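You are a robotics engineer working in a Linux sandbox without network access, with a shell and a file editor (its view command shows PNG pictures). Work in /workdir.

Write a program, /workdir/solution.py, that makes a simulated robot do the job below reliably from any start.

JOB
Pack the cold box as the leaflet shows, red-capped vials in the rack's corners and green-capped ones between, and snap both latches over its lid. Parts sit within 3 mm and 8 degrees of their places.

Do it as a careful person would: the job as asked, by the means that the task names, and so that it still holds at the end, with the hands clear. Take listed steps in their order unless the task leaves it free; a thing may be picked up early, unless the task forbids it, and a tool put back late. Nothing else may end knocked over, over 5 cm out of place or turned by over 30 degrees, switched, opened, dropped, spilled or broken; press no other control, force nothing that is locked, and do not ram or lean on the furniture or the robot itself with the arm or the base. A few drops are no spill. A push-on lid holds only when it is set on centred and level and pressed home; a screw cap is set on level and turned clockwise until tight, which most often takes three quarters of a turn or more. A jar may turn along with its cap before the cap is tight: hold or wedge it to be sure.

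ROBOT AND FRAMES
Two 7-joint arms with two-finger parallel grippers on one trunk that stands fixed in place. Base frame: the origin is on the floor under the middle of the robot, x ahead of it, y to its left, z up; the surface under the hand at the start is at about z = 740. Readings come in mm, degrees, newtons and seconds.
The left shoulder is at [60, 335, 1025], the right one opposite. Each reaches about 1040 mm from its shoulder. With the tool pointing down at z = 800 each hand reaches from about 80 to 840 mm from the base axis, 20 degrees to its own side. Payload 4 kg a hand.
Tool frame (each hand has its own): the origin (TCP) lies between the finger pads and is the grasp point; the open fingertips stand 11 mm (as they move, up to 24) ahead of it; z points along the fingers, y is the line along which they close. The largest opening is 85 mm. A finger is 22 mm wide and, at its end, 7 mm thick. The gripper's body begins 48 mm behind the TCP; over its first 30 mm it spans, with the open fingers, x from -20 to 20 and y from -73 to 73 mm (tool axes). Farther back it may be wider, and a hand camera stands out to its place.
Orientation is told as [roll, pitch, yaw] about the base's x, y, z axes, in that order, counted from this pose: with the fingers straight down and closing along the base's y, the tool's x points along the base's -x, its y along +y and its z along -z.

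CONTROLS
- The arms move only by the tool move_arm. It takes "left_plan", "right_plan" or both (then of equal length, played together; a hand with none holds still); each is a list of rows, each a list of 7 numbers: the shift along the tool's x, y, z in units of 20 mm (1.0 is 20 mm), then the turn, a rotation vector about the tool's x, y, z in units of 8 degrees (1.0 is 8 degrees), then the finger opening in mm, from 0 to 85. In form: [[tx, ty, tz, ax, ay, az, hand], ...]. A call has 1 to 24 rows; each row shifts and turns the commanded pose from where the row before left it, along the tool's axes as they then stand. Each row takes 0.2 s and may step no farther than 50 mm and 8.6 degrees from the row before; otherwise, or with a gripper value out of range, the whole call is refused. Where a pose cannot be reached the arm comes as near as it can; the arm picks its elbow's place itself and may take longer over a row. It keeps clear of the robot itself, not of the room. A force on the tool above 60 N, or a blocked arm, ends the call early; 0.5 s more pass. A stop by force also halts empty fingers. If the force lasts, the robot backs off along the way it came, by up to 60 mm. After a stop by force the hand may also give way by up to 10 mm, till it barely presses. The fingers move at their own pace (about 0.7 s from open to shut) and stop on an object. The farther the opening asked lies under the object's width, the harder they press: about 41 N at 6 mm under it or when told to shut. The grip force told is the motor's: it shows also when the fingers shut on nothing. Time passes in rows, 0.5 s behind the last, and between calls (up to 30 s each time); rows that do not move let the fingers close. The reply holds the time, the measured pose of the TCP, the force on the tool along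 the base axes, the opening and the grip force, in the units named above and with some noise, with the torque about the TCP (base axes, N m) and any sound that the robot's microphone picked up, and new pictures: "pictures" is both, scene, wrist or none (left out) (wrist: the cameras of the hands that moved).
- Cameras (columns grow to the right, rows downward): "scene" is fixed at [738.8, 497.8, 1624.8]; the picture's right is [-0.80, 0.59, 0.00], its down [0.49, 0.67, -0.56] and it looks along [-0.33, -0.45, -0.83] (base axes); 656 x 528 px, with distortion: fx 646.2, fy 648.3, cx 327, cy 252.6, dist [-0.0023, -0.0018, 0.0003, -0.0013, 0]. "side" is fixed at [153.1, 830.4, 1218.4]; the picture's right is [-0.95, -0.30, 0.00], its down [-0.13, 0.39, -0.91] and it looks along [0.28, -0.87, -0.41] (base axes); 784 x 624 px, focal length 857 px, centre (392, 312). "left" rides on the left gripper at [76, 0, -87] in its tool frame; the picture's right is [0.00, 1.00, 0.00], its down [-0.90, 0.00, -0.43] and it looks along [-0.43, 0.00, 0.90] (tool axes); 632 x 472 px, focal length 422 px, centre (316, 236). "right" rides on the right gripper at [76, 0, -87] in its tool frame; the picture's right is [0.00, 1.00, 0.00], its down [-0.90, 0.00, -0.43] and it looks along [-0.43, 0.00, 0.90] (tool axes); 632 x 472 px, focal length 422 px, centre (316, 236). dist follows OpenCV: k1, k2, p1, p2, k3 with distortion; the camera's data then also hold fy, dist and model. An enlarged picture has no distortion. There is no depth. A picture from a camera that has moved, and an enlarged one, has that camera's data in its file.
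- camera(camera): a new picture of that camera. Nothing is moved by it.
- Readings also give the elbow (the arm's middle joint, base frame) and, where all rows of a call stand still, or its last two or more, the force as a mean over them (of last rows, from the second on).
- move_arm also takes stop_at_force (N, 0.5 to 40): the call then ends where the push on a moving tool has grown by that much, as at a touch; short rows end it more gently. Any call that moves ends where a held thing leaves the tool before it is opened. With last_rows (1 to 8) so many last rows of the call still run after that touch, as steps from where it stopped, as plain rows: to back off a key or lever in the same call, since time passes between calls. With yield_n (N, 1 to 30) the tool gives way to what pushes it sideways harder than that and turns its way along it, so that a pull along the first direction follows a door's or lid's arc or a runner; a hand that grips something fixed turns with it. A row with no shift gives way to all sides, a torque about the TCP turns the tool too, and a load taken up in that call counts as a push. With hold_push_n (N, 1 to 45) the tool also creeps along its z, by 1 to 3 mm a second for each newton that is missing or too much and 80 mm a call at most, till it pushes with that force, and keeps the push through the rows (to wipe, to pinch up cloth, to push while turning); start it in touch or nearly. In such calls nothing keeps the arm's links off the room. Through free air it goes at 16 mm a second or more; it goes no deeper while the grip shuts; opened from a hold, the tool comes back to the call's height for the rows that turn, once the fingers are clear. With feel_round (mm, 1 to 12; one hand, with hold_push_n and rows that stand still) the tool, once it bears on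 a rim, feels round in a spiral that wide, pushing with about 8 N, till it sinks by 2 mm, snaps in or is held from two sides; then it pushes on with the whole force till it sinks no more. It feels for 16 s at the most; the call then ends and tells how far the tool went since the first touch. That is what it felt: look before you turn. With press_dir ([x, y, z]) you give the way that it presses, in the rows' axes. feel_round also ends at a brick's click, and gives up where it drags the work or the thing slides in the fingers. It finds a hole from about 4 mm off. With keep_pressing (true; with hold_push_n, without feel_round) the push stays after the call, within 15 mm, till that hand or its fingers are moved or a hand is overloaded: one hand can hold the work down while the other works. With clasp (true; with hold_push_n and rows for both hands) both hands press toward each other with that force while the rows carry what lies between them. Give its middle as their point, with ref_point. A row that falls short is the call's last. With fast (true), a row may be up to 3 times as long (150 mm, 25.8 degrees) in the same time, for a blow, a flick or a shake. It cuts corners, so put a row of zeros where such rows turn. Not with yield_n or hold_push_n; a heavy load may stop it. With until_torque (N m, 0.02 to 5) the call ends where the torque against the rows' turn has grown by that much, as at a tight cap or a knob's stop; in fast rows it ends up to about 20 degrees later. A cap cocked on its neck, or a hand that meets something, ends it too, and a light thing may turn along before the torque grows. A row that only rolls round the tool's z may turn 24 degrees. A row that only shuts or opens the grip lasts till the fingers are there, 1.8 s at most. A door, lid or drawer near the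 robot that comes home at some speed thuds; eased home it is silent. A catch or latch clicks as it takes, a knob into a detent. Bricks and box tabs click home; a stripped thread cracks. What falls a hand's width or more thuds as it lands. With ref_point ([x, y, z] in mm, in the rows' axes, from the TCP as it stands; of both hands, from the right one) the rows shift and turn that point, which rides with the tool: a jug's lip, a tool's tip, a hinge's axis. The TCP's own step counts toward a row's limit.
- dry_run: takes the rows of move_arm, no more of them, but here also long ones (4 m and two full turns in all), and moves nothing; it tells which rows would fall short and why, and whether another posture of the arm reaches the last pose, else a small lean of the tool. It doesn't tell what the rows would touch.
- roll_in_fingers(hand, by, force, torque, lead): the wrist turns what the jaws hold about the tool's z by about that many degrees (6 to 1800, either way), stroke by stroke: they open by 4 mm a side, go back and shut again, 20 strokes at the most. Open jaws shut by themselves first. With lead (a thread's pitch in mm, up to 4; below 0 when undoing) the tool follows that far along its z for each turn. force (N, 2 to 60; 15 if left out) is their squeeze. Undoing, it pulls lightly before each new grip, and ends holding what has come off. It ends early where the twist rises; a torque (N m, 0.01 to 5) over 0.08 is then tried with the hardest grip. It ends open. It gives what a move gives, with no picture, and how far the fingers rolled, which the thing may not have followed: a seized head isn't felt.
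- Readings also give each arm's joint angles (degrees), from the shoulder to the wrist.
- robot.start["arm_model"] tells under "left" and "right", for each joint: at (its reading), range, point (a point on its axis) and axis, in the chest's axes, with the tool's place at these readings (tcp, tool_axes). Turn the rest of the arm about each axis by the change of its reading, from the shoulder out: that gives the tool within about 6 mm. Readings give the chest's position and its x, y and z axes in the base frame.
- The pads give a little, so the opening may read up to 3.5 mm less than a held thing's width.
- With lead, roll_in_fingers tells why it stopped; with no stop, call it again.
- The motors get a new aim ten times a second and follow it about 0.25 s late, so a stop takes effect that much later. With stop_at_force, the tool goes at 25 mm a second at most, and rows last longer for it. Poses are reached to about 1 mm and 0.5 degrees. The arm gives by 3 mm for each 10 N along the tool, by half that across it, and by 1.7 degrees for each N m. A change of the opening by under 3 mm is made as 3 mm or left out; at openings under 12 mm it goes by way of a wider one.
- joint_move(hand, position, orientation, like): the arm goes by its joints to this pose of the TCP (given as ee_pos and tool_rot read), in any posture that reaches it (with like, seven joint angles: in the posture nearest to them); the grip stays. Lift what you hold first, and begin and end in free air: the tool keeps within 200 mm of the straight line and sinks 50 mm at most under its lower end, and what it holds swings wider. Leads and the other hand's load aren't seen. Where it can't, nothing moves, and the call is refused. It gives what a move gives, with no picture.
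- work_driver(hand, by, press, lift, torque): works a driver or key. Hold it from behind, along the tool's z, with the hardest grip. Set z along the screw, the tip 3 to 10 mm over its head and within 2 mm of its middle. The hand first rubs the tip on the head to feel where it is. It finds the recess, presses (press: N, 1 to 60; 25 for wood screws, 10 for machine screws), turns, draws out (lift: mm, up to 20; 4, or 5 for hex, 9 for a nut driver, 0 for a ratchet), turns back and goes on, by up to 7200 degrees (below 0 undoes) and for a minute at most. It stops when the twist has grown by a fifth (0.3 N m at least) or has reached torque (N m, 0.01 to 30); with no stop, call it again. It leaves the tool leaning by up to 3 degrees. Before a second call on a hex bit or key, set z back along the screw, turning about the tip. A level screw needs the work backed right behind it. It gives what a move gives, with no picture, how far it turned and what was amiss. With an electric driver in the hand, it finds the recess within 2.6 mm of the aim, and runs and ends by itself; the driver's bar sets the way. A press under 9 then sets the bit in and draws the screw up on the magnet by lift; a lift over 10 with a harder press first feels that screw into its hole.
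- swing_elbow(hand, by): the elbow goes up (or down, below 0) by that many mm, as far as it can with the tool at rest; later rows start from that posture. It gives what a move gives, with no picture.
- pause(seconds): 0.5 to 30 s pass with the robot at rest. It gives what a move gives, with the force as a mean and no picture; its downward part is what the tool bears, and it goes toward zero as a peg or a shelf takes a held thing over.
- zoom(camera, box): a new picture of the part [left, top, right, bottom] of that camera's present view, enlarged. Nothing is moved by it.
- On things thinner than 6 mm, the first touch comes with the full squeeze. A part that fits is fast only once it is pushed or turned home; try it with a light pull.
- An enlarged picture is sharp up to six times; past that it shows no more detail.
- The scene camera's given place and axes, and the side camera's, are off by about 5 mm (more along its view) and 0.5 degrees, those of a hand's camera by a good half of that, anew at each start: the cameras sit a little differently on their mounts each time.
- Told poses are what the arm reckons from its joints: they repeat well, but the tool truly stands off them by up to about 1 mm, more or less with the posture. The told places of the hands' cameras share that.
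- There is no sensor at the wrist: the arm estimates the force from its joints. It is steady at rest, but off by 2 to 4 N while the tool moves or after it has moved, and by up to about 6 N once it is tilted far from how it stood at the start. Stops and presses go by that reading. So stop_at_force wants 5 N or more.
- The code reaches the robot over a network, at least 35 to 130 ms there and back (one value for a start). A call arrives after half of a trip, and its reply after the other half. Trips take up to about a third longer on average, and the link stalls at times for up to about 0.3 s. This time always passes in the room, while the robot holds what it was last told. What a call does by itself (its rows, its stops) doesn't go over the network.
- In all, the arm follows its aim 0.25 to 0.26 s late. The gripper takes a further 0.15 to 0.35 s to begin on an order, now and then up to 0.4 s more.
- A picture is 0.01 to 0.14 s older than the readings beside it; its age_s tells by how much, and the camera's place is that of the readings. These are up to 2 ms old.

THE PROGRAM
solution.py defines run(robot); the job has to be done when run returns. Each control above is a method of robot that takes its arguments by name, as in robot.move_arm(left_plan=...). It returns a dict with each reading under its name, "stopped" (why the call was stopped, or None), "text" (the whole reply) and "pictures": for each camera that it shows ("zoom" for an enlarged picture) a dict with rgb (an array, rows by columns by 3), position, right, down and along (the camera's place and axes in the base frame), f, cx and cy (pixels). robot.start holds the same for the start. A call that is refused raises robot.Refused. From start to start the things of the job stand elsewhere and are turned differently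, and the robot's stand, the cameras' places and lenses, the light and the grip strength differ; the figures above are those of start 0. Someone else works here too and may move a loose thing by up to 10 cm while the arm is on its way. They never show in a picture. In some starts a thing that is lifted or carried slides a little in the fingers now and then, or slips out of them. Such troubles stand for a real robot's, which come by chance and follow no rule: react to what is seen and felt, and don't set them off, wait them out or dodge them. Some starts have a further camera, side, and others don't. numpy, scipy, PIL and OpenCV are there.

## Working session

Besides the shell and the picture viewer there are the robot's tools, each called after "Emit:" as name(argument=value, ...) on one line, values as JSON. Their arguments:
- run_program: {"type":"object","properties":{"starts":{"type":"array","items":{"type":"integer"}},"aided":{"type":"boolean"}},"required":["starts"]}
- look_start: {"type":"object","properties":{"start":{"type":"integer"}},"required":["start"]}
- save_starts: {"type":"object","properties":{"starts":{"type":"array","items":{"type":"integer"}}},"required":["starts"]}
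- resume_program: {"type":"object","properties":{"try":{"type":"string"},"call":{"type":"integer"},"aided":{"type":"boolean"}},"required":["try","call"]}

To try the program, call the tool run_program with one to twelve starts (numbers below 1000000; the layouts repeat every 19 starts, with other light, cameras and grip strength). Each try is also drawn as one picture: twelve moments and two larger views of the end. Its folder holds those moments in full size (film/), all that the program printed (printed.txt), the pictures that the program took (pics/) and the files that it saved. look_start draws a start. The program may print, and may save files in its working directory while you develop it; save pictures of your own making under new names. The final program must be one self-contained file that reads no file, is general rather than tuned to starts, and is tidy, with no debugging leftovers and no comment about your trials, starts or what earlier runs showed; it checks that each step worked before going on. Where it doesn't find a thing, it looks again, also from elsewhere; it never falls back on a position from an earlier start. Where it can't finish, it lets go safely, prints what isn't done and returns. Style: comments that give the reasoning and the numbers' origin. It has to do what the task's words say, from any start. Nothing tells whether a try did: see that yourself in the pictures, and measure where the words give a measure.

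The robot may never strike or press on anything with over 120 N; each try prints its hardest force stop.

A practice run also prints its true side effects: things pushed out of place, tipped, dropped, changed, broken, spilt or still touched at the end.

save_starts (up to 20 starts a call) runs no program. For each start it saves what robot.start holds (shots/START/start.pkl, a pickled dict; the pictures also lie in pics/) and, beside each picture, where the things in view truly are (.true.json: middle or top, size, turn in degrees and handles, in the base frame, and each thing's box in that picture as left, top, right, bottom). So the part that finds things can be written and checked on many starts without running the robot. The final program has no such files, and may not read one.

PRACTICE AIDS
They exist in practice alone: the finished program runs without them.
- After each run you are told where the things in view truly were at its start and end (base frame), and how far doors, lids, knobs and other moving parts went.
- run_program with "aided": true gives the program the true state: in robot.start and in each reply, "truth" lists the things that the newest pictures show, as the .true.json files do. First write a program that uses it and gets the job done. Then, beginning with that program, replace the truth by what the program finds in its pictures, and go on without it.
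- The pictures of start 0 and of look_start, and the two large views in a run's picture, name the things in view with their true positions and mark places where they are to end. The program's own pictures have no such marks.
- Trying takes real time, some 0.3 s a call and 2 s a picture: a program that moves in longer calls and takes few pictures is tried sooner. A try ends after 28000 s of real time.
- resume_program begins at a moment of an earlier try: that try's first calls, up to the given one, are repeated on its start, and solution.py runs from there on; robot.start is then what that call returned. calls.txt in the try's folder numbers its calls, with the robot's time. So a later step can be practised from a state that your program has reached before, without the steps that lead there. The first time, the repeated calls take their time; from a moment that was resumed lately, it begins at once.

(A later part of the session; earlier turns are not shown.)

Emit:
run_program(starts=[0,1,6,14,21,22,23,24,25,26,27,28])

```text
start 0: the program ran to its end; ended at 720 s after 455 calls; force stops 0; side effects: none; picture: runs/020_start0/film.png
truly, at the start (base frame, mm): blue cold box middle [525.0, 16.0, 805.0], turned -89.0 degrees; coolant pack middle [385.0, 355.0, 782.0], turned 1.0 degrees; coolant pack middle [385.0, 302.0, 782.0], turned 1.0 degrees; coolant pack middle [386.0, 249.0, 782.0], turned 1.0 degrees; coolant pack middle [386.0, 196.0, 782.0], turned 1.0 degrees; white vial rack middle [367.0, 15.0, 780.0], turned -89.0 degrees; red-capped vial middle [402.0, -59.0, 767.0], turned -27.0 degrees; green-capped vial middle [397.0, 100.0, 767.0], turned -139.0 degrees; red-capped vial middle [417.0, -123.0, 767.0], turned -167.0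 degrees; green-capped vial middle [397.0, 145.0, 767.0], turned -99.0 degrees; green-capped vial middle [352.0, 100.0, 767.0], turned -59.0 degrees; red-capped vial middle [354.0, -70.0, 767.0], turned -59.0 degrees; green-capped vial middle [364.0, 158.0, 767.0], turned 104.0 degrees; red-capped vial middle [370.0, -117.0, 767.0], turned 44.0 degrees; grey inner cover middle [511.0, 210.0, 754.0], turned 94.0 degrees; yellow temperature logger middle [350.0, -269.0, 756.0], turned 99.0 degrees
truly, at the end (base frame, mm): blue cold box middle [525.0, 16.0, 805.0], turned -89.0 degrees; coolant pack middle [526.0, -37.0, 798.0], turned 0.0 degrees; coolant pack middle [472.0, 16.0, 798.0], turned -89.0 degrees; coolant pack middle [579.0, 17.0, 798.0], turned 91.0 degrees; coolant pack middle [525.0, 69.0, 798.0], turned -179.0 degrees; white vial rack middle [525.0, 17.0, 796.0], turned -90.0 degrees; red-capped vial middle [550.0, 42.0, 787.0], turned -36.0 degrees; green-capped vial middle [549.0, 17.0, 787.0], turned -97.0 degrees; red-capped vial middle [499.0, 42.0, 787.0], turned -123.0 degrees; green-capped vial middle [524.0, 42.0, 787.0], turned 22.0 degrees; green-capped vial middle [500.0, 16.0, 787.0], turned -151.0 degrees; red-capped vial middle [500.0, -9.0, 787.0], turned -105.0 degrees; green-capped vial middle [525.0, -8.0, 787.0], turned 102.0 degrees; red-capped vial middle [550.0, -8.0, 787.0], turned -90.0 degrees; grey inner cover middle [525.0, 16.0, 841.0], turned 91.0 degrees; yellow temperature logger middle [525.0, 17.0, 847.0], turned 54.0 degrees

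start 1: the program ran to its end; ended at 776 s after 494 calls; force stops 0; side effects: none; picture: runs/020_start1/film.png
truly, at the start (base frame, mm): blue cold box middle [432.0, -42.0, 805.0], turned -87.0 degrees; coolant pack middle [278.0, 291.0, 782.0], turned 3.0 degrees; coolant pack middle [281.0, 238.0, 782.0], turned 3.0 degrees; coolant pack middle [283.0, 185.0, 782.0], turned 3.0 degrees; coolant pack middle [286.0, 132.0, 782.0], turned 3.0 degrees; white vial rack middle [275.0, -50.0, 780.0], turned -87.0 degrees; red-capped vial middle [310.0, -133.0, 767.0], turned -137.0 degrees; green-capped vial middle [301.0, 36.0, 767.0], turned -137.0 degrees; red-capped vial middle [328.0, -190.0, 767.0], turned -5.0 degrees; green-capped vial middle [317.0, 76.0, 767.0], turned 140.0 degrees; green-capped vial middle [256.0, 34.0, 767.0], turned -57.0 degrees; red-capped vial middle [265.0, -136.0, 767.0], turned -57.0 degrees; green-capped vial middle [261.0, 73.0, 767.0], turned -171.0 degrees; red-capped vial middle [268.0, -181.0, 767.0], turned -17.0 degrees; grey inner cover middle [492.0, 268.0, 754.0], turned -173.0 degrees; yellow temperature logger middle [306.0, -348.0, 756.0], turned 14.0 degrees
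truly, at the end (base frame, mm): blue cold box middle [432.0, -42.0, 805.0], turned -87.0 degrees; coolant pack middle [435.0, -96.0, 798.0], turned -177.0 degrees; coolant pack middle [378.0, -44.0, 798.0], turned 93.0 degrees; coolant pack middle [486.0, -39.0, 798.0], turned 93.0 degrees; coolant pack middle [429.0, 11.0, 798.0], turned -177.0 degrees; white vial rack middle [433.0, -41.0, 796.0], turned -87.0 degrees; red-capped vial middle [456.0, -15.0, 787.0], turned -87.0 degrees; green-capped vial middle [458.0, -40.0, 787.0], turned -167.0 degrees; red-capped vial middle [407.0, -17.0, 787.0], turned 41.0 degrees; green-capped vial middle [432.0, -17.0, 787.0], turned -39.0 degrees; green-capped vial middle [409.0, -43.0, 787.0], turned -145.0 degrees; red-capped vial middle [410.0, -67.0, 787.0], turned -100.0 degrees; green-capped vial middle [434.0, -66.0, 787.0], turned -168.0 degrees; red-capped vial middle [460.0, -65.0, 787.0], turned 32.0 degrees; grey inner cover middle [433.0, -42.0, 841.0], turned -177.0 degrees; yellow temperature logger middle [432.0, -41.0, 847.0], turned -31.0 degrees
Setback: the lid left the fingers

start 6: the program ran to its end; ended at 904 s after 528 calls; force stops 0; side effects: none; picture: runs/020_start6/film.png
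truly, at the start (base frame, mm): blue cold box middle [582.0, 30.0, 805.0], turned -90.0 degrees; coolant pack middle [445.0, 370.0, 782.0], turned 0.0 degrees; coolant pack middle [445.0, 317.0, 782.0], turned 0.0 degrees; coolant pack middle [445.0, 264.0, 782.0], turned 0.0 degrees; coolant pack middle [445.0, 211.0, 782.0], turned 0.0 degrees; white vial rack middle [424.0, 30.0, 780.0], turned -90.0 degrees; red-capped vial middle [455.0, -55.0, 767.0], turned -140.0 degrees; green-capped vial middle [455.0, 115.0, 767.0], turned -140.0 degrees; red-capped vial middle [455.0, -100.0, 767.0], turned -100.0 degrees; green-capped vial middle [455.0, 160.0, 767.0], turned -100.0 degrees; green-capped vial middle [410.0, 115.0, 767.0], turned -60.0 degrees; red-capped vial middle [410.0, -55.0, 767.0], turned -60.0 degrees; green-capped vial middle [416.0, 178.0, 767.0], turned -163.0 degrees; red-capped vial middle [397.0, -97.0, 767.0], turned 114.0 degrees; grey inner cover middle [628.0, 262.0, 754.0], turned 164.0 degrees; yellow temperature logger middle [419.0, -158.0, 756.0], turned 30.0 degrees
truly, at the end (base frame, mm): blue cold box middle [582.0, 30.0, 805.0], turned -90.0 degrees; coolant pack middle [581.0, -24.0, 798.0], turned 0.0 degrees; coolant pack middle [528.0, 30.0, 798.0], turned -90.0 degrees; coolant pack middle [636.0, 30.0, 798.0], turned 90.0 degrees; coolant pack middle [582.0, 83.0, 798.0], turned 180.0 degrees; white vial rack middle [583.0, 30.0, 796.0], turned -90.0 degrees; red-capped vial middle [607.0, 55.0, 787.0], turned -80.0 degrees; green-capped vial middle [607.0, 30.0, 787.0], turned -99.0 degrees; red-capped vial middle [557.0, 56.0, 787.0], turned -56.0 degrees; green-capped vial middle [582.0, 55.0, 787.0], turned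 46.0 degrees; green-capped vial middle [557.0, 31.0, 787.0], turned -151.0 degrees; red-capped vial middle [557.0, 5.0, 787.0], turned -107.0 degrees; green-capped vial middle [582.0, 6.0, 787.0], turned -172.0 degrees; red-capped vial middle [608.0, 5.0, 787.0], turned -20.0 degrees; grey inner cover middle [582.0, 31.0, 841.0], turned 180.0 degrees; yellow temperature logger middle [582.0, 31.0, 847.0], turned 31.0 degrees
Setback: the coolant pack left the fingers
Setback: the coolant pack left the fingers

start 14: the program ran to its end; ended at 802 s after 477 calls; force stops 0; side effects: none; picture: runs/020_start14/film.png
truly, at the start (base frame, mm): blue cold box middle [432.0, 30.0, 805.0], turned -90.0 degrees; coolant pack middle [295.0, 370.0, 782.0], turned 0.0 degrees; coolant pack middle [295.0, 317.0, 782.0], turned 0.0 degrees; coolant pack middle [295.0, 264.0, 782.0], turned 0.0 degrees; coolant pack middle [295.0, 211.0, 782.0], turned 0.0 degrees; white vial rack middle [274.0, 30.0, 780.0], turned -90.0 degrees; red-capped vial middle [305.0, -55.0, 767.0], turned -140.0 degrees; green-capped vial middle [321.0, 104.0, 767.0], turned -145.0 degrees; red-capped vial middle [305.0, -100.0, 767.0], turned -100.0 degrees; green-capped vial middle [320.0, 178.0, 767.0], turned -148.0 degrees; green-capped vial middle [260.0, 115.0, 767.0], turned -60.0 degrees; red-capped vial middle [260.0, -55.0, 767.0], turned -60.0 degrees; green-capped vial middle [269.0, 172.0, 767.0], turned 116.0 degrees; red-capped vial middle [267.0, -117.0, 767.0], turned 18.0 degrees; grey inner cover middle [446.0, 368.0, 754.0], turned -166.0 degrees; yellow temperature logger middle [268.0, -230.0, 756.0], turned 145.0 degrees
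truly, at the end (base frame, mm): blue cold box middle [432.0, 30.0, 805.0], turned -90.0 degrees; coolant pack middle [433.0, -24.0, 798.0], turned 0.0 degrees; coolant pack middle [378.0, 30.0, 798.0], turned -90.0 degrees; coolant pack middle [485.0, 31.0, 798.0], turned 90.0 degrees; coolant pack middle [433.0, 83.0, 798.0], turned -180.0 degrees; white vial rack middle [431.0, 30.0, 796.0], turned -90.0 degrees; red-capped vial middle [457.0, 56.0, 787.0], turned -79.0 degrees; green-capped vial middle [456.0, 30.0, 787.0], turned -146.0 degrees; red-capped vial middle [406.0, 56.0, 787.0], turned 1.0 degrees; green-capped vial middle [406.0, 30.0, 787.0], turned 27.0 degrees; red-capped vial middle [406.0, 5.0, 787.0], turned -107.0 degrees; green-capped vial middle [431.0, 5.0, 787.0], turned -64.0 degrees; red-capped vial middle [456.0, 5.0, 787.0], turned 63.0 degrees; grey inner cover middle [432.0, 30.0, 841.0], turned -180.0 degrees; yellow temperature logger middle [432.0, 30.0, 847.0], turned -125.0 degrees; white cold box lid middle [433.0, 30.0, 880.0], turned -90.0 degrees

start 21: the program ran to its end; ended at 1929 s after 780 calls; force stops 0; side effects: cold green on the floor; picture: runs/020_start21/film.png
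truly, at the start (base frame, mm): blue cold box middle [475.0, -70.0, 805.0], turned -90.0 degrees; coolant pack middle [338.0, 269.0, 782.0], turned 0.0 degrees; coolant pack middle [338.0, 216.0, 782.0], turned 0.0 degrees; coolant pack middle [338.0, 163.0, 782.0], turned 0.0 degrees; coolant pack middle [338.0, 110.0, 782.0], turned 0.0 degrees; white vial rack middle [317.0, -71.0, 780.0], turned -90.0 degrees; red-capped vial middle [348.0, -155.0, 767.0], turned -140.0 degrees; green-capped vial middle [348.0, 15.0, 767.0], turned -140.0 degrees; red-capped vial middle [349.0, -200.0, 767.0], turned -100.0 degrees; green-capped vial middle [348.0, 60.0, 767.0], turned -100.0 degrees; green-capped vial middle [303.0, 14.0, 767.0], turned -60.0 degrees; red-capped vial middle [303.0, -156.0, 767.0], turned -60.0 degrees; green-capped vial middle [303.0, 59.0, 767.0], turned -20.0 degrees; red-capped vial middle [298.0, -220.0, 767.0], turned 65.0 degrees; grey inner cover middle [491.0, 231.0, 754.0], turned 65.0 degrees; yellow temperature logger middle [309.0, -385.0, 756.0], turned -44.0 degrees
truly, at the end (base frame, mm): blue cold box middle [475.0, -70.0, 805.0], turned -90.0 degrees; coolant pack middle [476.0, -124.0, 798.0], turned 0.0 degrees; coolant pack middle [422.0, -70.0, 798.0], turned -90.0 degrees; coolant pack middle [529.0, -70.0, 798.0], turned 90.0 degrees; coolant pack middle [475.0, -16.0, 798.0], turned 0.0 degrees; white vial rack middle [475.0, -69.0, 796.0], turned -90.0 degrees; red-capped vial middle [501.0, -44.0, 787.0], turned -79.0 degrees; green-capped vial middle [499.0, -70.0, 787.0], turned -169.0 degrees; red-capped vial middle [450.0, -44.0, 787.0], turned -54.0 degrees; green-capped vial middle [475.0, -44.0, 787.0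], turned 35.0 degrees; green-capped vial middle [393.0, 112.0, 8.0], turned 111.0 degrees; red-capped vial middle [450.0, -95.0, 787.0], turned -105.0 degrees; green-capped vial middle [450.0, -69.0, 787.0], turned -124.0 degrees; red-capped vial middle [500.0, -94.0, 787.0], turned 110.0 degrees; grey inner cover middle [491.0, 231.0, 754.0], turned 65.0 degrees; yellow temperature logger middle [309.0, -385.0, 756.0], turned -44.0 degrees
Setback: the green-capped vial left the fingers
Setback: no green-capped vial stands within reach
Setback: no green-capped vial stands within reach
Setback: no green-capped vial stands within reach
Setback: no green-capped vial stands within reach
Setback: no green-capped vial stands within reach
Not done: green-capped vial, inner cover, temperature logger, lid, right latch, left latch

start 22: the program ran to its end; ended at 737 s after 462 calls; force stops 0; side effects: none; picture: runs/020_start22/film.png
truly, at the start (base frame, mm): blue cold box middle [538.0, 8.0, 805.0], turned -90.0 degrees; coolant pack middle [398.0, 348.0, 782.0], turned 0.0 degrees; coolant pack middle [399.0, 295.0, 782.0], turned 0.0 degrees; coolant pack middle [399.0, 242.0, 782.0], turned 0.0 degrees; coolant pack middle [399.0, 189.0, 782.0], turned 0.0 degrees; white vial rack middle [380.0, 7.0, 780.0], turned -90.0 degrees; red-capped vial middle [411.0, -77.0, 767.0], turned -140.0 degrees; green-capped vial middle [410.0, 93.0, 767.0], turned -140.0 degrees; red-capped vial middle [411.0, -122.0, 767.0], turned -100.0 degrees; green-capped vial middle [410.0, 138.0, 767.0], turned -100.0 degrees; green-capped vial middle [365.0, 92.0, 767.0], turned -60.0 degrees; red-capped vial middle [366.0, -78.0, 767.0], turned -60.0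 degrees; green-capped vial middle [365.0, 137.0, 767.0], turned -20.0 degrees; red-capped vial middle [366.0, -123.0, 767.0], turned -20.0 degrees; grey inner cover middle [565.0, 286.0, 754.0], turned -155.0 degrees; yellow temperature logger middle [358.0, -249.0, 756.0], turned 144.0 degrees
truly, at the end (base frame, mm): blue cold box middle [538.0, 8.0, 805.0], turned -90.0 degrees; coolant pack middle [538.0, -46.0, 798.0], turned 0.0 degrees; coolant pack middle [484.0, 8.0, 798.0], turned -90.0 degrees; coolant pack middle [591.0, 8.0, 798.0], turned 90.0 degrees; coolant pack middle [537.0, 61.0, 798.0], turned -180.0 degrees; white vial rack middle [538.0, 8.0, 796.0], turned -90.0 degrees; red-capped vial middle [563.0, 34.0, 787.0], turned -79.0 degrees; green-capped vial middle [563.0, 8.0, 787.0], turned -98.0 degrees; red-capped vial middle [513.0, 33.0, 787.0], turned -89.0 degrees; green-capped vial middle [538.0, 33.0, 787.0], turned 34.0 degrees; green-capped vial middle [513.0, 8.0, 787.0], turned -152.0 degrees; red-capped vial middle [514.0, -17.0, 787.0], turned -107.0 degrees; green-capped vial middle [539.0, -17.0, 787.0], turned -20.0 degrees; red-capped vial middle [564.0, -17.0, 787.0], turned -156.0 degrees; grey inner cover middle [538.0, 8.0, 841.0], turned -180.0 degrees; yellow temperature logger middle [538.0, 9.0, 847.0], turned 144.0 degrees

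start 23: the program ran to its end; ended at 714 s after 458 calls; force stops 0; side effects: none; picture: runs/020_start23/film.png
truly, at the start (base frame, mm): blue cold box middle [483.0, 64.0, 805.0], turned -93.0 degrees; coolant pack middle [367.0, 412.0, 782.0], turned -3.0 degrees; coolant pack middle [364.0, 359.0, 782.0], turned -3.0 degrees; coolant pack middle [361.0, 306.0, 782.0], turned -3.0 degrees; coolant pack middle [358.0, 253.0, 782.0], turned -3.0 degrees; white vial rack middle [326.0, 74.0, 780.0], turned -93.0 degrees; red-capped vial middle [352.0, -13.0, 767.0], turned -143.0 degrees; green-capped vial middle [362.0, 157.0, 767.0], turned -143.0 degrees; red-capped vial middle [336.0, -57.0, 767.0], turned 98.0 degrees; green-capped vial middle [365.0, 202.0, 767.0], turned -103.0 degrees; green-capped vial middle [317.0, 160.0, 767.0], turned -63.0 degrees; red-capped vial middle [291.0, 10.0, 767.0], turned 129.0 degrees; green-capped vial middle [320.0, 204.0, 767.0], turned -23.0 degrees; red-capped vial middle [304.0, -55.0, 767.0], turned -23.0 degrees; grey inner cover middle [537.0, 381.0, 754.0], turned -79.0 degrees; yellow temperature logger middle [300.0, -199.0, 756.0], turned -89.0 degrees
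truly, at the end (base frame, mm): blue cold box middle [483.0, 64.0, 805.0], turned -93.0 degrees; coolant pack middle [480.0, 11.0, 798.0], turned -3.0 degrees; coolant pack middle [430.0, 67.0, 798.0], turned -94.0 degrees; coolant pack middle [537.0, 61.0, 798.0], turned 86.0 degrees; coolant pack middle [487.0, 118.0, 798.0], turned 176.0 degrees; white vial rack middle [484.0, 64.0, 796.0], turned -93.0 degrees; red-capped vial middle [511.0, 88.0, 787.0], turned -179.0 degrees; green-capped vial middle [510.0, 63.0, 787.0], turned -102.0 degrees; red-capped vial middle [460.0, 91.0, 787.0], turned 51.0 degrees; green-capped vial middle [486.0, 90.0, 787.0], turned 27.0 degrees; green-capped vial middle [459.0, 66.0, 787.0], turned -157.0 degrees; red-capped vial middle [457.0, 40.0, 787.0], turned 84.0 degrees; green-capped vial middle [483.0, 39.0, 787.0], turned -30.0 degrees; red-capped vial middle [508.0, 38.0, 787.0], turned -164.0 degrees; grey inner cover middle [483.0, 64.0, 841.0], turned -93.0 degrees; white cold box lid middle [483.0, 65.0, 880.0], turned -94.0 degrees

start 24: the program ran to its end; ended at 709 s after 435 calls; force stops 0; side effects: none; picture: runs/020_start24/film.png
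truly, at the start (base frame, mm): blue cold box middle [528.0, 30.0, 805.0], turned -89.0 degrees; coolant pack middle [387.0, 368.0, 782.0], turned 1.0 degrees; coolant pack middle [388.0, 315.0, 782.0], turned 1.0 degrees; coolant pack middle [388.0, 262.0, 782.0], turned 1.0 degrees; coolant pack middle [389.0, 209.0, 782.0], turned 1.0 degrees; white vial rack middle [380.0, 18.0, 780.0], turned 5.0 degrees; red-capped vial middle [402.0, -57.0, 767.0], turned -139.0 degrees; green-capped vial middle [400.0, 113.0, 767.0], turned -139.0 degrees; red-capped vial middle [402.0, -102.0, 767.0], turned -99.0 degrees; green-capped vial middle [400.0, 158.0, 767.0], turned -99.0 degrees; green-capped vial middle [366.0, 119.0, 767.0], turned 86.0 degrees; red-capped vial middle [357.0, -57.0, 767.0], turned -59.0 degrees; green-capped vial middle [355.0, 158.0, 767.0], turned -19.0 degrees; red-capped vial middle [357.0, -102.0, 767.0], turned -19.0 degrees; grey inner cover middle [570.0, 363.0, 754.0], turned 107.0 degrees; yellow temperature logger middle [361.0, -251.0, 756.0], turned -62.0 degrees
truly, at the end (base frame, mm): blue cold box middle [528.0, 30.0, 805.0], turned -89.0 degrees; coolant pack middle [528.0, -24.0, 798.0], turned 1.0 degrees; coolant pack middle [474.0, 28.0, 798.0], turned -90.0 degrees; coolant pack middle [582.0, 30.0, 798.0], turned 91.0 degrees; coolant pack middle [528.0, 83.0, 798.0], turned -180.0 degrees; white vial rack middle [527.0, 30.0, 796.0], turned 1.0 degrees; red-capped vial middle [551.0, 56.0, 787.0], turned -77.0 degrees; green-capped vial middle [551.0, 30.0, 787.0], turned -137.0 degrees; red-capped vial middle [501.0, 55.0, 787.0], turned -85.0 degrees; green-capped vial middle [526.0, 55.0, 787.0], turned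 112.0 degrees; green-capped vial middle [501.0, 30.0, 787.0], turned -5.0 degrees; red-capped vial middle [503.0, 5.0, 787.0], turned -105.0 degrees; green-capped vial middle [527.0, 5.0, 787.0], turned -19.0 degrees; red-capped vial middle [552.0, 5.0, 787.0], turned -154.0 degrees; grey inner cover middle [529.0, 30.0, 841.0], turned 91.0 degrees; yellow temperature logger middle [529.0, 30.0, 847.0], turned -61.0 degrees

start 25: the program ran to its end; ended at 666 s after 413 calls; force stops 0; side effects: none; picture: runs/020_start25/film.png
truly, at the start (base frame, mm): blue cold box middle [582.0, 30.0, 805.0], turned -90.0 degrees; coolant pack middle [445.0, 370.0, 782.0], turned 0.0 degrees; coolant pack middle [445.0, 317.0, 782.0], turned 0.0 degrees; coolant pack middle [445.0, 264.0, 782.0], turned 0.0 degrees; coolant pack middle [445.0, 211.0, 782.0], turned 0.0 degrees; white vial rack middle [424.0, 30.0, 780.0], turned -90.0 degrees; red-capped vial middle [455.0, -55.0, 767.0], turned -140.0 degrees; green-capped vial middle [455.0, 115.0, 767.0], turned -140.0 degrees; red-capped vial middle [455.0, -100.0, 767.0], turned -100.0 degrees; green-capped vial middle [455.0, 160.0, 767.0], turned -100.0 degrees; green-capped vial middle [410.0, 115.0, 767.0], turned -60.0 degrees; red-capped vial middle [410.0, -55.0, 767.0], turned -60.0 degrees; green-capped vial middle [416.0, 178.0, 767.0], turned -163.0 degrees; red-capped vial middle [397.0, -97.0, 767.0], turned 114.0 degrees; grey inner cover middle [628.0, 262.0, 754.0], turned 164.0 degrees; yellow temperature logger middle [419.0, -158.0, 756.0], turned 30.0 degrees
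truly, at the end (base frame, mm): blue cold box middle [582.0, 30.0, 805.0], turned -90.0 degrees; coolant pack middle [582.0, -24.0, 798.0], turned 0.0 degrees; coolant pack middle [529.0, 30.0, 798.0], turned -90.0 degrees; coolant pack middle [636.0, 30.0, 798.0], turned 90.0 degrees; coolant pack middle [582.0, 83.0, 798.0], turned 180.0 degrees; white vial rack middle [583.0, 29.0, 796.0], turned -90.0 degrees; red-capped vial middle [609.0, 54.0, 787.0], turned -79.0 degrees; green-capped vial middle [608.0, 29.0, 787.0], turned -99.0 degrees; red-capped vial middle [558.0, 54.0, 787.0], turned -55.0 degrees; green-capped vial middle [583.0, 54.0, 787.0], turned 48.0 degrees; green-capped vial middle [558.0, 29.0, 787.0], turned -151.0 degrees; red-capped vial middle [558.0, 4.0, 787.0], turned -107.0 degrees; green-capped vial middle [583.0, 5.0, 787.0], turned -164.0 degrees; red-capped vial middle [608.0, 4.0, 787.0], turned -20.0 degrees; grey inner cover middle [582.0, 30.0, 841.0], turned -180.0 degrees; yellow temperature logger middle [581.0, 30.0, 847.0], turned 30.0 degrees

start 26: the program ran to its end; ended at 693 s after 435 calls; force stops 0; side effects: none; picture: runs/020_start26/film.png
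truly, at the start (base frame, mm): blue cold box middle [482.0, -120.0, 805.0], turned -90.0 degrees; coolant pack middle [345.0, 220.0, 782.0], turned 0.0 degrees; coolant pack middle [345.0, 167.0, 782.0], turned 0.0 degrees; coolant pack middle [345.0, 114.0, 782.0], turned 0.0 degrees; coolant pack middle [345.0, 61.0, 782.0], turned 0.0 degrees; white vial rack middle [324.0, -120.0, 780.0], turned -90.0 degrees; red-capped vial middle [364.0, -215.0, 767.0], turned -33.0 degrees; green-capped vial middle [374.0, -34.0, 767.0], turned -53.0 degrees; red-capped vial middle [355.0, -250.0, 767.0], turned -100.0 degrees; green-capped vial middle [355.0, 10.0, 767.0], turned -100.0 degrees; green-capped vial middle [310.0, -35.0, 767.0], turned -60.0 degrees; red-capped vial middle [319.0, -199.0, 767.0], turned -6.0 degrees; green-capped vial middle [310.0, 10.0, 767.0], turned -20.0 degrees; red-capped vial middle [310.0, -250.0, 767.0], turned -20.0 degrees; grey inner cover middle [481.0, 73.0, 754.0], turned -70.0 degrees; yellow temperature logger middle [299.0, -411.0, 756.0], turned -110.0 degrees
truly, at the end (base frame, mm): blue cold box middle [482.0, -120.0, 805.0], turned -90.0 degrees; coolant pack middle [483.0, -173.0, 798.0], turned 0.0 degrees; coolant pack middle [428.0, -119.0, 798.0], turned -90.0 degrees; coolant pack middle [536.0, -120.0, 798.0], turned 90.0 degrees; coolant pack middle [483.0, -66.0, 798.0], turned 180.0 degrees; white vial rack middle [481.0, -119.0, 796.0], turned -90.0 degrees; red-capped vial middle [507.0, -94.0, 787.0], turned -64.0 degrees; green-capped vial middle [506.0, -119.0, 787.0], turned -53.0 degrees; red-capped vial middle [456.0, -144.0, 787.0], turned 155.0 degrees; green-capped vial middle [481.0, -93.0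, 787.0], turned 35.0 degrees; green-capped vial middle [456.0, -119.0, 787.0], turned -150.0 degrees; red-capped vial middle [456.0, -93.0, 787.0], turned 37.0 degrees; green-capped vial middle [481.0, -144.0, 787.0], turned -21.0 degrees; red-capped vial middle [507.0, -144.0, 787.0], turned -156.0 degrees; grey inner cover middle [482.0, -120.0, 841.0], turned -90.0 degrees; yellow temperature logger middle [482.0, -120.0, 847.0], turned -65.0 degrees

start 27: the program ran to its end; ended at 755 s after 442 calls; force stops 0; side effects: none; picture: runs/020_start27/film.png
truly, at the start (base frame, mm): blue cold box middle [482.0, -20.0, 805.0], turned -90.0 degrees; coolant pack middle [345.0, 320.0, 782.0], turned 0.0 degrees; coolant pack middle [345.0, 267.0, 782.0], turned 0.0 degrees; coolant pack middle [345.0, 214.0, 782.0], turned 0.0 degrees; coolant pack middle [345.0, 161.0, 782.0], turned 0.0 degrees; white vial rack middle [324.0, -20.0, 780.0], turned -90.0 degrees; red-capped vial middle [355.0, -105.0, 767.0], turned -140.0 degrees; green-capped vial middle [355.0, 65.0, 767.0], turned -140.0 degrees; red-capped vial middle [355.0, -150.0, 767.0], turned -100.0 degrees; green-capped vial middle [355.0, 110.0, 767.0], turned -100.0 degrees; green-capped vial middle [304.0, 77.0, 767.0], turned -127.0 degrees; red-capped vial middle [310.0, -105.0, 767.0], turned -60.0 degrees; green-capped vial middle [310.0, 110.0, 767.0], turned -20.0 degrees; red-capped vial middle [310.0, -150.0, 767.0], turned -20.0 degrees; grey inner cover middle [507.0, 264.0, 754.0], turned 139.0 degrees; yellow temperature logger middle [287.0, -231.0, 756.0], turned -71.0 degrees
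truly, at the end (base frame, mm): blue cold box middle [482.0, -20.0, 805.0], turned -90.0 degrees; coolant pack middle [482.0, -74.0, 798.0], turned 0.0 degrees; coolant pack middle [429.0, -19.0, 798.0], turned -90.0 degrees; coolant pack middle [535.0, -19.0, 798.0], turned 90.0 degrees; coolant pack middle [482.0, 34.0, 798.0], turned -180.0 degrees; white vial rack middle [482.0, -19.0, 796.0], turned -89.0 degrees; red-capped vial middle [507.0, 6.0, 787.0], turned -79.0 degrees; green-capped vial middle [507.0, -19.0, 787.0], turned -80.0 degrees; red-capped vial middle [457.0, 6.0, 787.0], turned -87.0 degrees; green-capped vial middle [482.0, 6.0, 787.0], turned 35.0 degrees; green-capped vial middle [458.0, -19.0, 787.0], turned 143.0 degrees; red-capped vial middle [458.0, -45.0, 787.0], turned -106.0 degrees; green-capped vial middle [483.0, -44.0, 787.0], turned -21.0 degrees; red-capped vial middle [508.0, -44.0, 787.0], turned -156.0 degrees; grey inner cover middle [482.0, -19.0, 841.0], turned -180.0 degrees; yellow temperature logger middle [481.0, -19.0, 847.0], turned -71.0 degrees
Setback: the green-capped vial does not sit in its place

start 28: the program ran to its end; ended at 738 s after 468 calls; force stops 0; side effects: none; picture: runs/020_start28/film.png
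truly, at the start (base frame, mm): blue cold box middle [480.0, -73.0, 805.0], turned -89.0 degrees; coolant pack middle [339.0, 266.0, 782.0], turned 1.0 degrees; coolant pack middle [340.0, 213.0, 782.0], turned 1.0 degrees; coolant pack middle [340.0, 160.0, 782.0], turned 1.0 degrees; coolant pack middle [341.0, 107.0, 782.0], turned 1.0 degrees; white vial rack middle [322.0, -74.0, 780.0], turned -89.0 degrees; red-capped vial middle [354.0, -159.0, 767.0], turned -139.0 degrees; green-capped vial middle [352.0, 11.0, 767.0], turned -139.0 degrees; red-capped vial middle [355.0, -204.0, 767.0], turned -99.0 degrees; green-capped vial middle [351.0, 56.0, 767.0], turned -99.0 degrees; green-capped vial middle [295.0, -4.0, 767.0], turned -88.0 degrees; red-capped vial middle [294.0, -163.0, 767.0], turned -160.0 degrees; green-capped vial middle [297.0, 68.0, 767.0], turned 113.0 degrees; red-capped vial middle [310.0, -205.0, 767.0], turned -19.0 degrees; grey inner cover middle [517.0, 137.0, 754.0], turned -18.0 degrees; yellow temperature logger middle [346.0, -355.0, 756.0], turned -105.0 degrees
truly, at the end (base frame, mm): blue cold box middle [480.0, -73.0, 805.0], turned -89.0 degrees; coolant pack middle [480.0, -127.0, 798.0], turned 1.0 degrees; coolant pack middle [427.0, -74.0, 798.0], turned -89.0 degrees; coolant pack middle [534.0, -72.0, 798.0], turned -90.0 degrees; coolant pack middle [479.0, -19.0, 798.0], turned -179.0 degrees; white vial rack middle [480.0, -74.0, 796.0], turned -89.0 degrees; red-capped vial middle [506.0, -48.0, 787.0], turned -170.0 degrees; green-capped vial middle [505.0, -74.0, 787.0], turned -79.0 degrees; red-capped vial middle [455.0, -49.0, 787.0], turned -86.0 degrees; green-capped vial middle [480.0, -48.0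, 787.0], turned -100.0 degrees; green-capped vial middle [455.0, -74.0, 787.0], turned -177.0 degrees; red-capped vial middle [456.0, -99.0, 787.0], turned 156.0 degrees; green-capped vial middle [481.0, -99.0, 787.0], turned 115.0 degrees; red-capped vial middle [506.0, -99.0, 787.0], turned -155.0 degrees; grey inner cover middle [480.0, -72.0, 841.0], turned 1.0 degrees; white cold box lid middle [480.0, -73.0, 880.0], turned -89.0 degrees
```

```bash
cd /workdir; n=$(grep -n SETBACK runs/020_start21/log.txt | head -1 | cut -d: -f1); sed -n "$((n-14)),$((n+22))p" runs/020_start21/log.txt | cut -c1-260; echo; n=$(grep -n SETBACK runs/020_start27/log.txt | head -1 | cut -d: -f1); sed -n "$((n-14)),$((n+12))p" runs/020_start27/log.txt | cut -c1-260
```

```text
[288 461s] elbow left -59 [  58.   45.   27.   63.  -12.   81. -125.]
[290 462s] load 0.78 49 SLID [ 0.3 -0.2  0.5 -0.2 -0.   0. ] [0.9, 44.0, 49.0, 0.24] 14.8
[290 462s] box refit [0.22, -0.44, -0.01, 0.11] [1.0, 58.0, 58.0, 0.13]
[290 462s] base [-0.26, 0.73, 16.28, -0.06] [0.9, 72.0, 80.0, 0.21]
[301 475s] settled 9 [ 0.2  0.8 -0.7] [-0.3  0.1 -0. ]
[302 476s] lowered [ 0.6 -0.8  5.3  0.2 -0.2  0. ] [ 0.4 -1.9 -0.3]
[305 480s] placed [ 0.3  0.2 -1.8  0.   0.   0. ] [0.97, 35.0, 36.0, 0.47]
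[308 488s] grasp green-capped vial [303.4  15.7 748.5] -0.0 (90, 8, 0) 24.7
[310 490s] pick 30 [303.5  16.  748.5] -0.0 [1.0, 36.0, 36.0, 0.15]
[312 493s] pick 0 [303.5  15.9 748.9] -0.0 [1.0, 36.0, 36.0, 0.12]
[312 493s] settled 0 [-0.1 -0.2 -0.2] [ 0.1 -0.1 -0. ]
[313 494s] closed 14.8 15.0 [ 0.6 -1.9  2. ]
[314 495s] grasped [-0.  -0.1  0.   0.   0.  -0. ] [0.91, 20.0, 22.0, 0.2]
[316 498s] STOP stopped in row 6 (left hand): the held thing left the tool; the commanded pose is now the measured o ['heard: thud, thud'] [303.2  19.9 936.1] [ 0.4 -0.2 -0.9] 0.0
[316 498s] SETBACK the green-capped vial left the fingers [303.2  19.9 936.1] [-172.3   90.3  187.2]
[319 504s] box refit [0.01, 0.21, -0.09, 0.01] [1.0, 96.0, 96.0, 0.12]
[326 516s] box refit [-0.21, 0.62, -0.4, -0.07] [1.0, 96.0, 96.0, 0.12]
[330 522s] survey {'coolant pack': [], 'vial rack': [], 'red-capped vial': [], 'green-capped vial': [(302.0, 60.0, 748.0, 0)], 'inner cover': [(490.0, 232.0, 748.0, -25)], 'temperature logger': [(309.0, -384.0, 747.0, 0)], 'lid': [(474.0, -324.0, 749.0, 0)]}
[336 538s] fallen green-capped vial [(np.float64(0.07), np.int64(5), 1), (np.float64(0.08), np.int64(3), 0), (np.float64(0.12), np.int64(8), 0), (np.float64(0.18), np.int64(12), 1), (np.float64(0.27), np.int64(6), 1), (np.float64(0.3), np.int64(71), 162), (np.
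[343 568s] fallen green-capped vial [(np.float64(0.07), np.int64(3), 0), (np.float64(0.08), np.int64(3), 1), (np.float64(0.07), np.int64(6), 1), (np.float64(0.1), np.int64(8), 2), (np.float64(0.12), np.int64(7), 0), (np.float64(0.39), np.int64(100), 166), (np.
[346 590s] elbow left 55 [ 32.  42. -22.  61.  12.  79. 101.]
[351 600s] fallen green-capped vial [(np.float64(0.11), np.int64(14), 0), (np.float64(0.12), np.int64(15), 0), (np.float64(0.16), np.int64(50), 0), (np.float64(0.14), np.int64(43), 2), (np.float64(0.08), np.int64(24), 1), (np.float64(0.39), np.int64(104), 163)
[357 630s] fallen green-capped vial [(np.float64(0.09), np.int64(7), 0), (np.float64(0.11), np.int64(3), 0), (np.float64(0.05), np.int64(9), 2), (np.float64(0.09), np.int64(15), 1), (np.float64(0.14), np.int64(22), 0), (np.float64(0.34), np.int64(59), 158), (n
[364 662s] fallen green-capped vial [(np.float64(0.12), np.int64(6), 0), (np.float64(0.04), np.int64(3), 1), (np.float64(0.22), np.int64(14), 3), (np.float64(0.2), np.int64(12), 1), (np.float64(0.25), np.int64(2), 0)]
[371 680s] fallen green-capped vial [(np.float64(0.0), np.int64(0), 0), (np.float64(0.0), np.int64(0), 0), (np.float64(0.0), np.int64(0), 0), (np.float64(0.0), np.int64(0), 0), (np.float64(0.0), np.int64(0), 0)]
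[374 691s] elbow right -71 [ -4.  31. -30.  84.  13.  71. 122.]
[379 701s] fallen green-capped vial [(np.float64(0.08), np.int64(6), 0), (np.float64(0.08), np.int64(8), 1), (np.float64(0.1), np.int64(23), 2), (np.float64(0.1), np.int64(24), 3), (np.float64(0.15), np.int64(28), 1), (np.float64(0.28), np.int64(67), 90), (np.
[386 734s] elbow left -65 [ 32.  25.  32.  92. -11.  65. -62.]
[387 735s] fallen green-capped vial [(np.float64(0.0), np.int64(0), 0), (np.float64(0.0), np.int64(0), 0), (np.float64(0.0), np.int64(0), 0), (np.float64(0.0), np.int64(0), 0), (np.float64(0.0), np.int64(0), 0)]
[394 753s] fallen green-capped vial [(np.float64(0.0), np.int64(0), 0), (np.float64(0.0), np.int64(0), 0), (np.float64(0.0), np.int64(0), 0), (np.float64(0.0), np.int64(0), 0), (np.float64(0.0), np.int64(0), 0)]
[401 772s] fallen green-capped vial [(np.float64(0.0), np.int64(0), 0), (np.float64(0.0), np.int64(0), 0), (np.float64(0.0), np.int64(0), 0), (np.float64(0.0), np.int64(0), 0), (np.float64(0.0), np.int64(0), 0)]
[404 782s] grasp green-capped vial [303.   60.7 748.3] -0.0 (105, 8, 0) 51.5
[406 785s] pick 30 [302.9  61.  748.3] -0.0 [0.86, 31.0, 36.0, 0.15]
[408 788s] pick 0 [303.   60.7 748.8] -0.0 [0.86, 31.0, 36.0, 0.12]
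[408 788s] settled 0 [-0.2  0.2  0.2] [-0.1 -0.1  0.1]
[409 790s] closed 14.8 15.0 [-1.8 -1.9  0.8]
[410 790s] grasped [-0.1 -0.1  0.   0.   0.   0. ] [0.9, 18.0, 20.0, 0.22]

[273 444s] lowered [-0.2  0.6  5.2  0.1  0.   0.2] [ 0.9 -0.1  1.7]
[276 448s] placed [-0.5 -0.2 -0.9  0.   0.  -0. ] [0.61, 22.0, 36.0, 0.58]
[278 454s] grasp green-capped vial [354.9 110.6 747.1] -0.0 (135, 8, 0) 13.9
[280 458s] pick 30 [354.2 111.  747.1] -0.0 [0.97, 35.0, 36.0, 0.17]
[282 460s] pick 0 [354.9 110.5 748.5] -0.0 [0.72, 26.0, 36.0, 0.17]
[284 462s] settled 2 [0.  0.7 0.2] [-0.2  0.   0.1]
[285 463s] closed 14.8 15.0 [1.1 0.3 1.6]
[286 464s] grasped [0.1 0.4 0.  0.  0.  0. ] [0.55, 11.0, 20.0, 0.37]
[291 472s] load 0.71 48 SLID [-0.1  0.4 -1.1  0.3 -0.8 -0. ] [0.96, 45.0, 47.0, 0.27] 14.8
[291 472s] box refit [-0.04, -0.52, -0.01, -0.06] [1.0, 60.0, 60.0, 0.13]
[291 472s] base [0.35, 0.84, 16.12, 0.51] [0.78, 67.0, 86.0, 0.21]
[292 477s] settled 0 [-0.   0.1 -0.6] [-0.1  0.3  0.2]
[293 478s] lowered [-0.3 -0.2  5.   0.4  0.2  0.4] [-0.1 -0.2  1.1]
[296 482s] placed [ 0.2 -0.1  0.2  0.   0.   0. ] [0.11, 4.0, 36.0, 0.99]
[296 482s] SETBACK the green-capped vial does not sit in its place [482.6   4.5 909.7] [  0.7  24.4 162.3]
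[300 492s] box refit [0.02, 0.1, -0.06, -0.01] [1.0, 96.0, 96.0, 0.12]
[307 503s] box refit [0.2, 0.43, 0.0, 0.04] [1.0, 96.0, 96.0, 0.12]
[311 510s] survey {'coolant pack': [], 'vial rack': [], 'red-capped vial': [], 'green-capped vial': [(309.0, 110.0, 747.0, 0), (304.0, 77.0, 747.0, 0)], 'inner cover': [(507.0, 264.0, 747.0, -41)], 'temperature logger': [(287.0, -230.0, 745.0, 0)], 'lid': [(48
[317 523s] elbow left -56 [ 54.  35.  26.  75. -12.  73. -80.]
[318 524s] fallen green-capped vial [(np.float64(0.66), np.int64(83), 0), (np.float64(0.13), np.int64(16), 1), (np.float64(0.07), np.int64(9), 0), (np.float64(0.17), np.int64(51), 2), (np.float64(0.09), np.int64(29), 1), (np.float64(0.09), np.int64(28), 1), (n
[318 524s] STRAY green-capped vial left [482.5   6.4 786.6] [ 0.4 25.9 39.2] 0
[320 546s] grasp green-capped vial [304.1  77.5 747.2] -0.0 (90, 8, 0) 13.6
[322 548s] pick 30 [303.9  78.2 747.2] -0.0 [1.0, 36.0, 36.0, 0.15]
[324 551s] pick 0 [304.   77.7 748.4] -0.0 [0.69, 25.0, 36.0, 0.16]
[324 551s] settled 0 [ 0.2  0.1 -0.2] [ 0.   0.1 -0.2]
[325 552s] closed 14.8 15.0 [0.4 0.1 1.1]
[326 553s] grasped [ 0.1  0.1  0.   0.   0.  -0. ] [0.32, 7.0, 22.0, 0.38]
```

View /workdir/runs/020_start21/film.png

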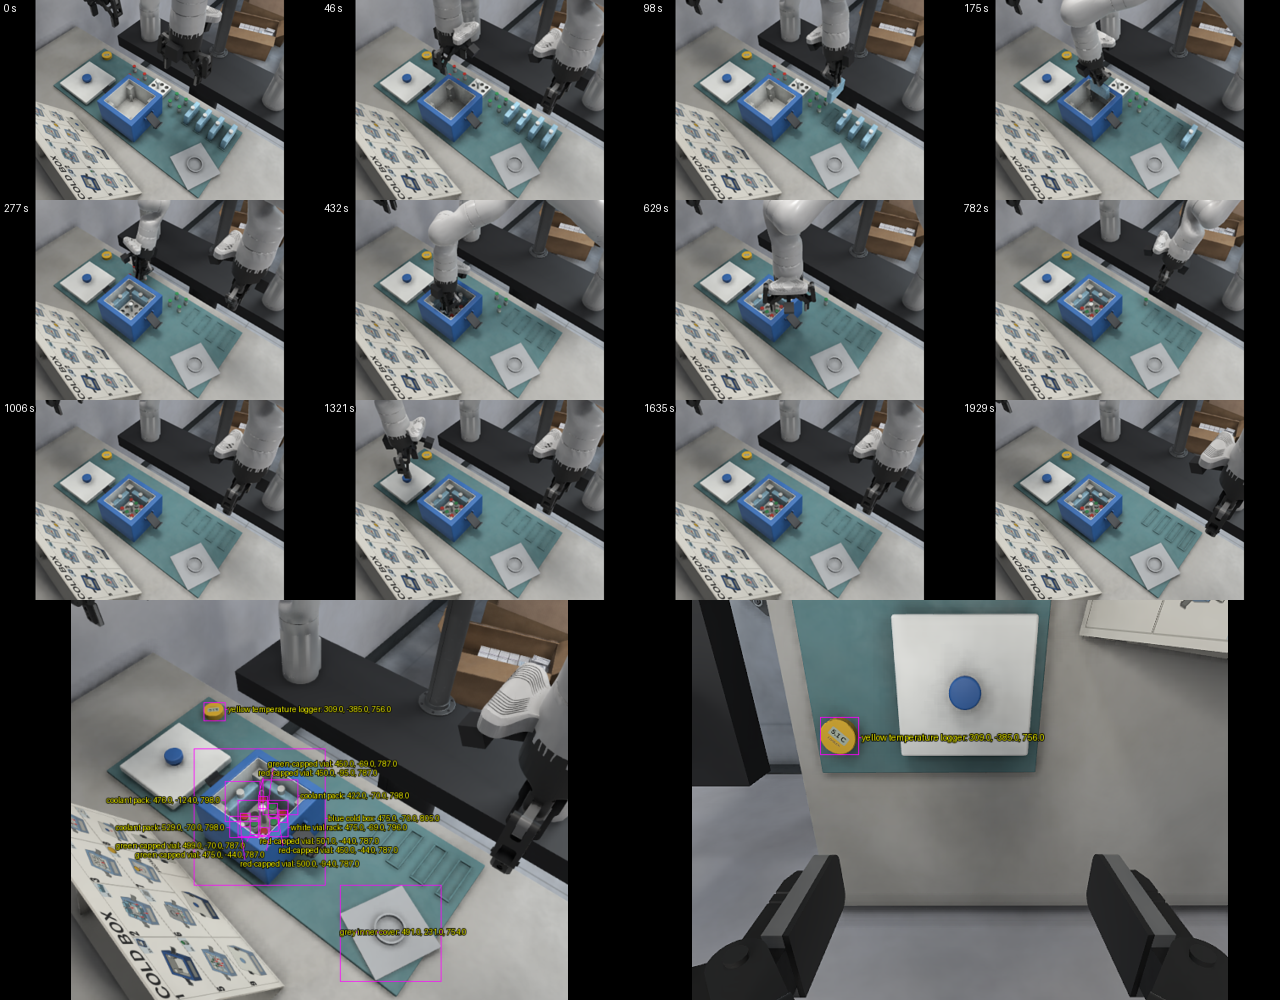

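View /workdir/runs/020_start1/film.png

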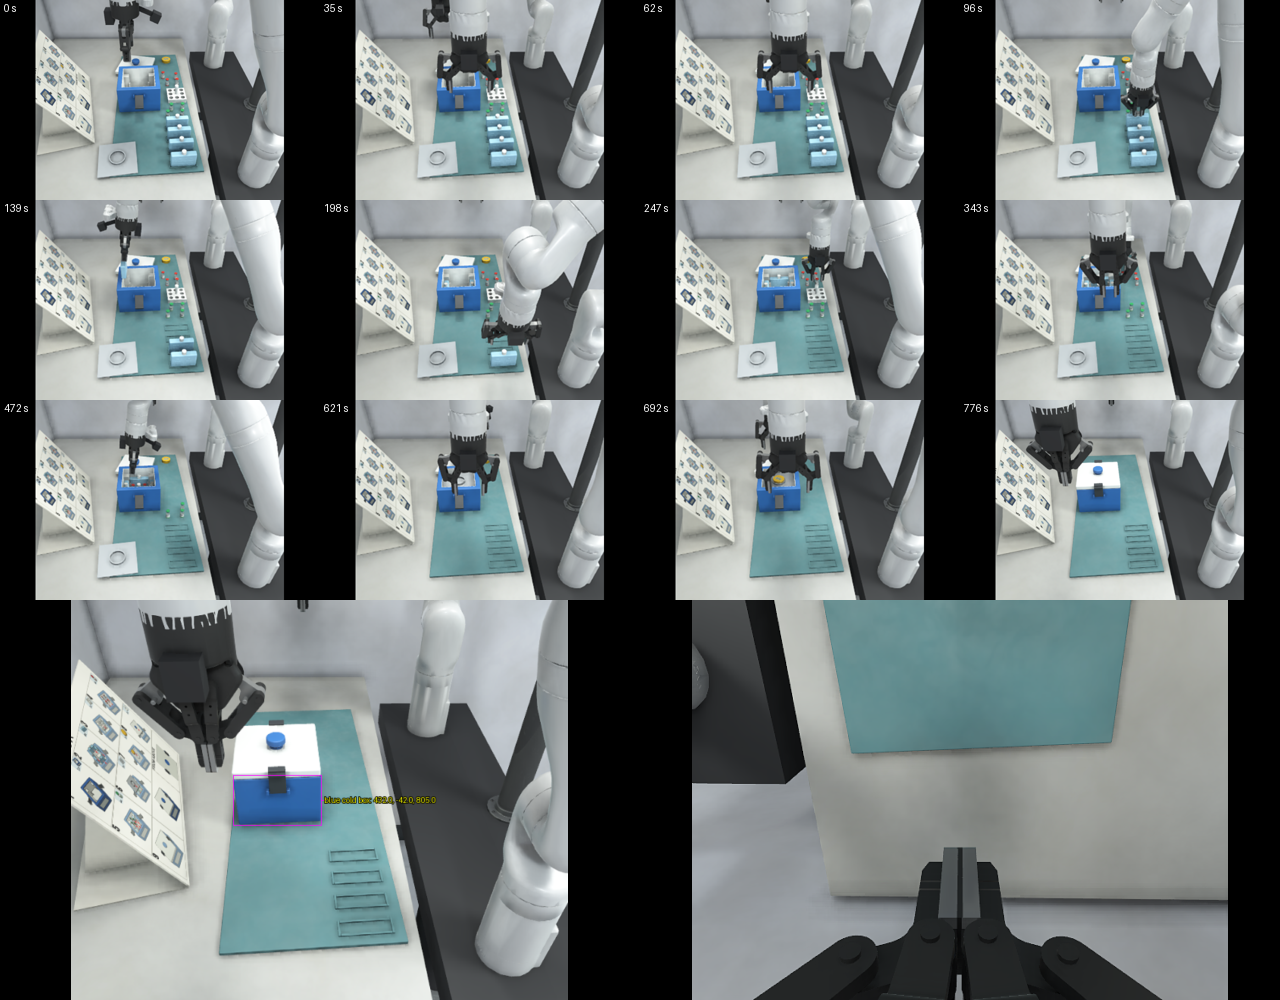

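```bash
cd /workdir; for s in 1 6; do grep -E "SETBACK|STRAY|aside|set down|grasps|heard" runs/020_start$s/log.txt | cut -c1-220; echo; done; for d in runs/020_*; do echo $d $(grep -c "latch.*click" $d/log.txt) $(ls $d | grep -c blocked) $(cat $d/printed.txt | wc -l); done; ls runs/020_start1 | grep -v -E "^(fit|v[0-9])"
```

```text
[440 667s] SETBACK the lid left the fingers [ 462.4 -285.8  908.9] [  16.4 -244.8  160.9]
[480 738s] STOP None ['heard: click'] [ 436.7 -158.6  873.3] [-1.1 -1.6  0. ] 0.0
[480 738s] latch [  0.4 -91.  126.1] [-1.1 -1.6  0. ] ['heard: click']
[490 767s] STOP None ['heard: click'] [425.4  74.9 874.7] [ 0.9  1.3 -2.7] 0.0
[490 767s] latch [  1.   91.2 125.9] [ 0.9  1.3 -2.7] ['heard: click']

[114 205s] SETBACK the coolant pack left the fingers [445.3 377.8 923.1] [-137.2  347.9  175.1]
[139 253s] STOP stopped in row 5 (left hand): the held thing left the tool; the commanded pose is now the measured o ['heard: thud'] [446.2 377.3 967.7] [-1.3  0.3 -0.1] 0.0
[139 253s] SETBACK the coolant pack left the fingers [446.2 377.3 967.7] [-136.2  347.4  219.7]
[159 297s] STRAY coolant pack left [443.6 338.7 761.1] [-138.4  309.2   13.4] 91
[159 297s] grasps 42 w82 r1.5 m8 9.3| w82 r1.5 m8 9.3| w82 r1.2 m8 9.2| w82 r1.5 m8 9.2| w82 r1.1 m8 9.1|
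[160 297s] aside coolant pack w 82 open 85 up [0. 0. 1.] lean 41 to [-40. 300.   0.] 50
[175 368s] set down [ 0.5  0.4  1.   0.1 -0.2  0.1] [-3.4 -0.9 10.2]
[513 866s] STOP None ['heard: click'] [579.3 -87.8 874.6] [ 0.4 -1.5 -2.1] 0.0
[513 866s] latch [  0.  -92.5 126.4] [ 0.4 -1.5 -2.1] ['heard: click']
[523 895s] STOP None ['heard: click'] [579.6 147.9 874.6] [-0.2 -0.9  0.9] 0.0
[523 895s] latch [ -0.4  91.8 126.1] [-0.2 -0.9  0.9] ['heard: click']

runs/020_start0 2 0 0
runs/020_start1 2 0 1
runs/020_start14 2 0 0
runs/020_start21 0 0 7
runs/020_start22 2 0 0
runs/020_start23 2 0 0
runs/020_start24 2 0 0
runs/020_start25 2 0 0
runs/020_start26 2 0 0
runs/020_start27 2 0 1
runs/020_start28 2 1 0
runs/020_start6 2 0 2
calls.txt
film
film.png
joints.txt
log.txt
pics
printed.txt
solution.py
```

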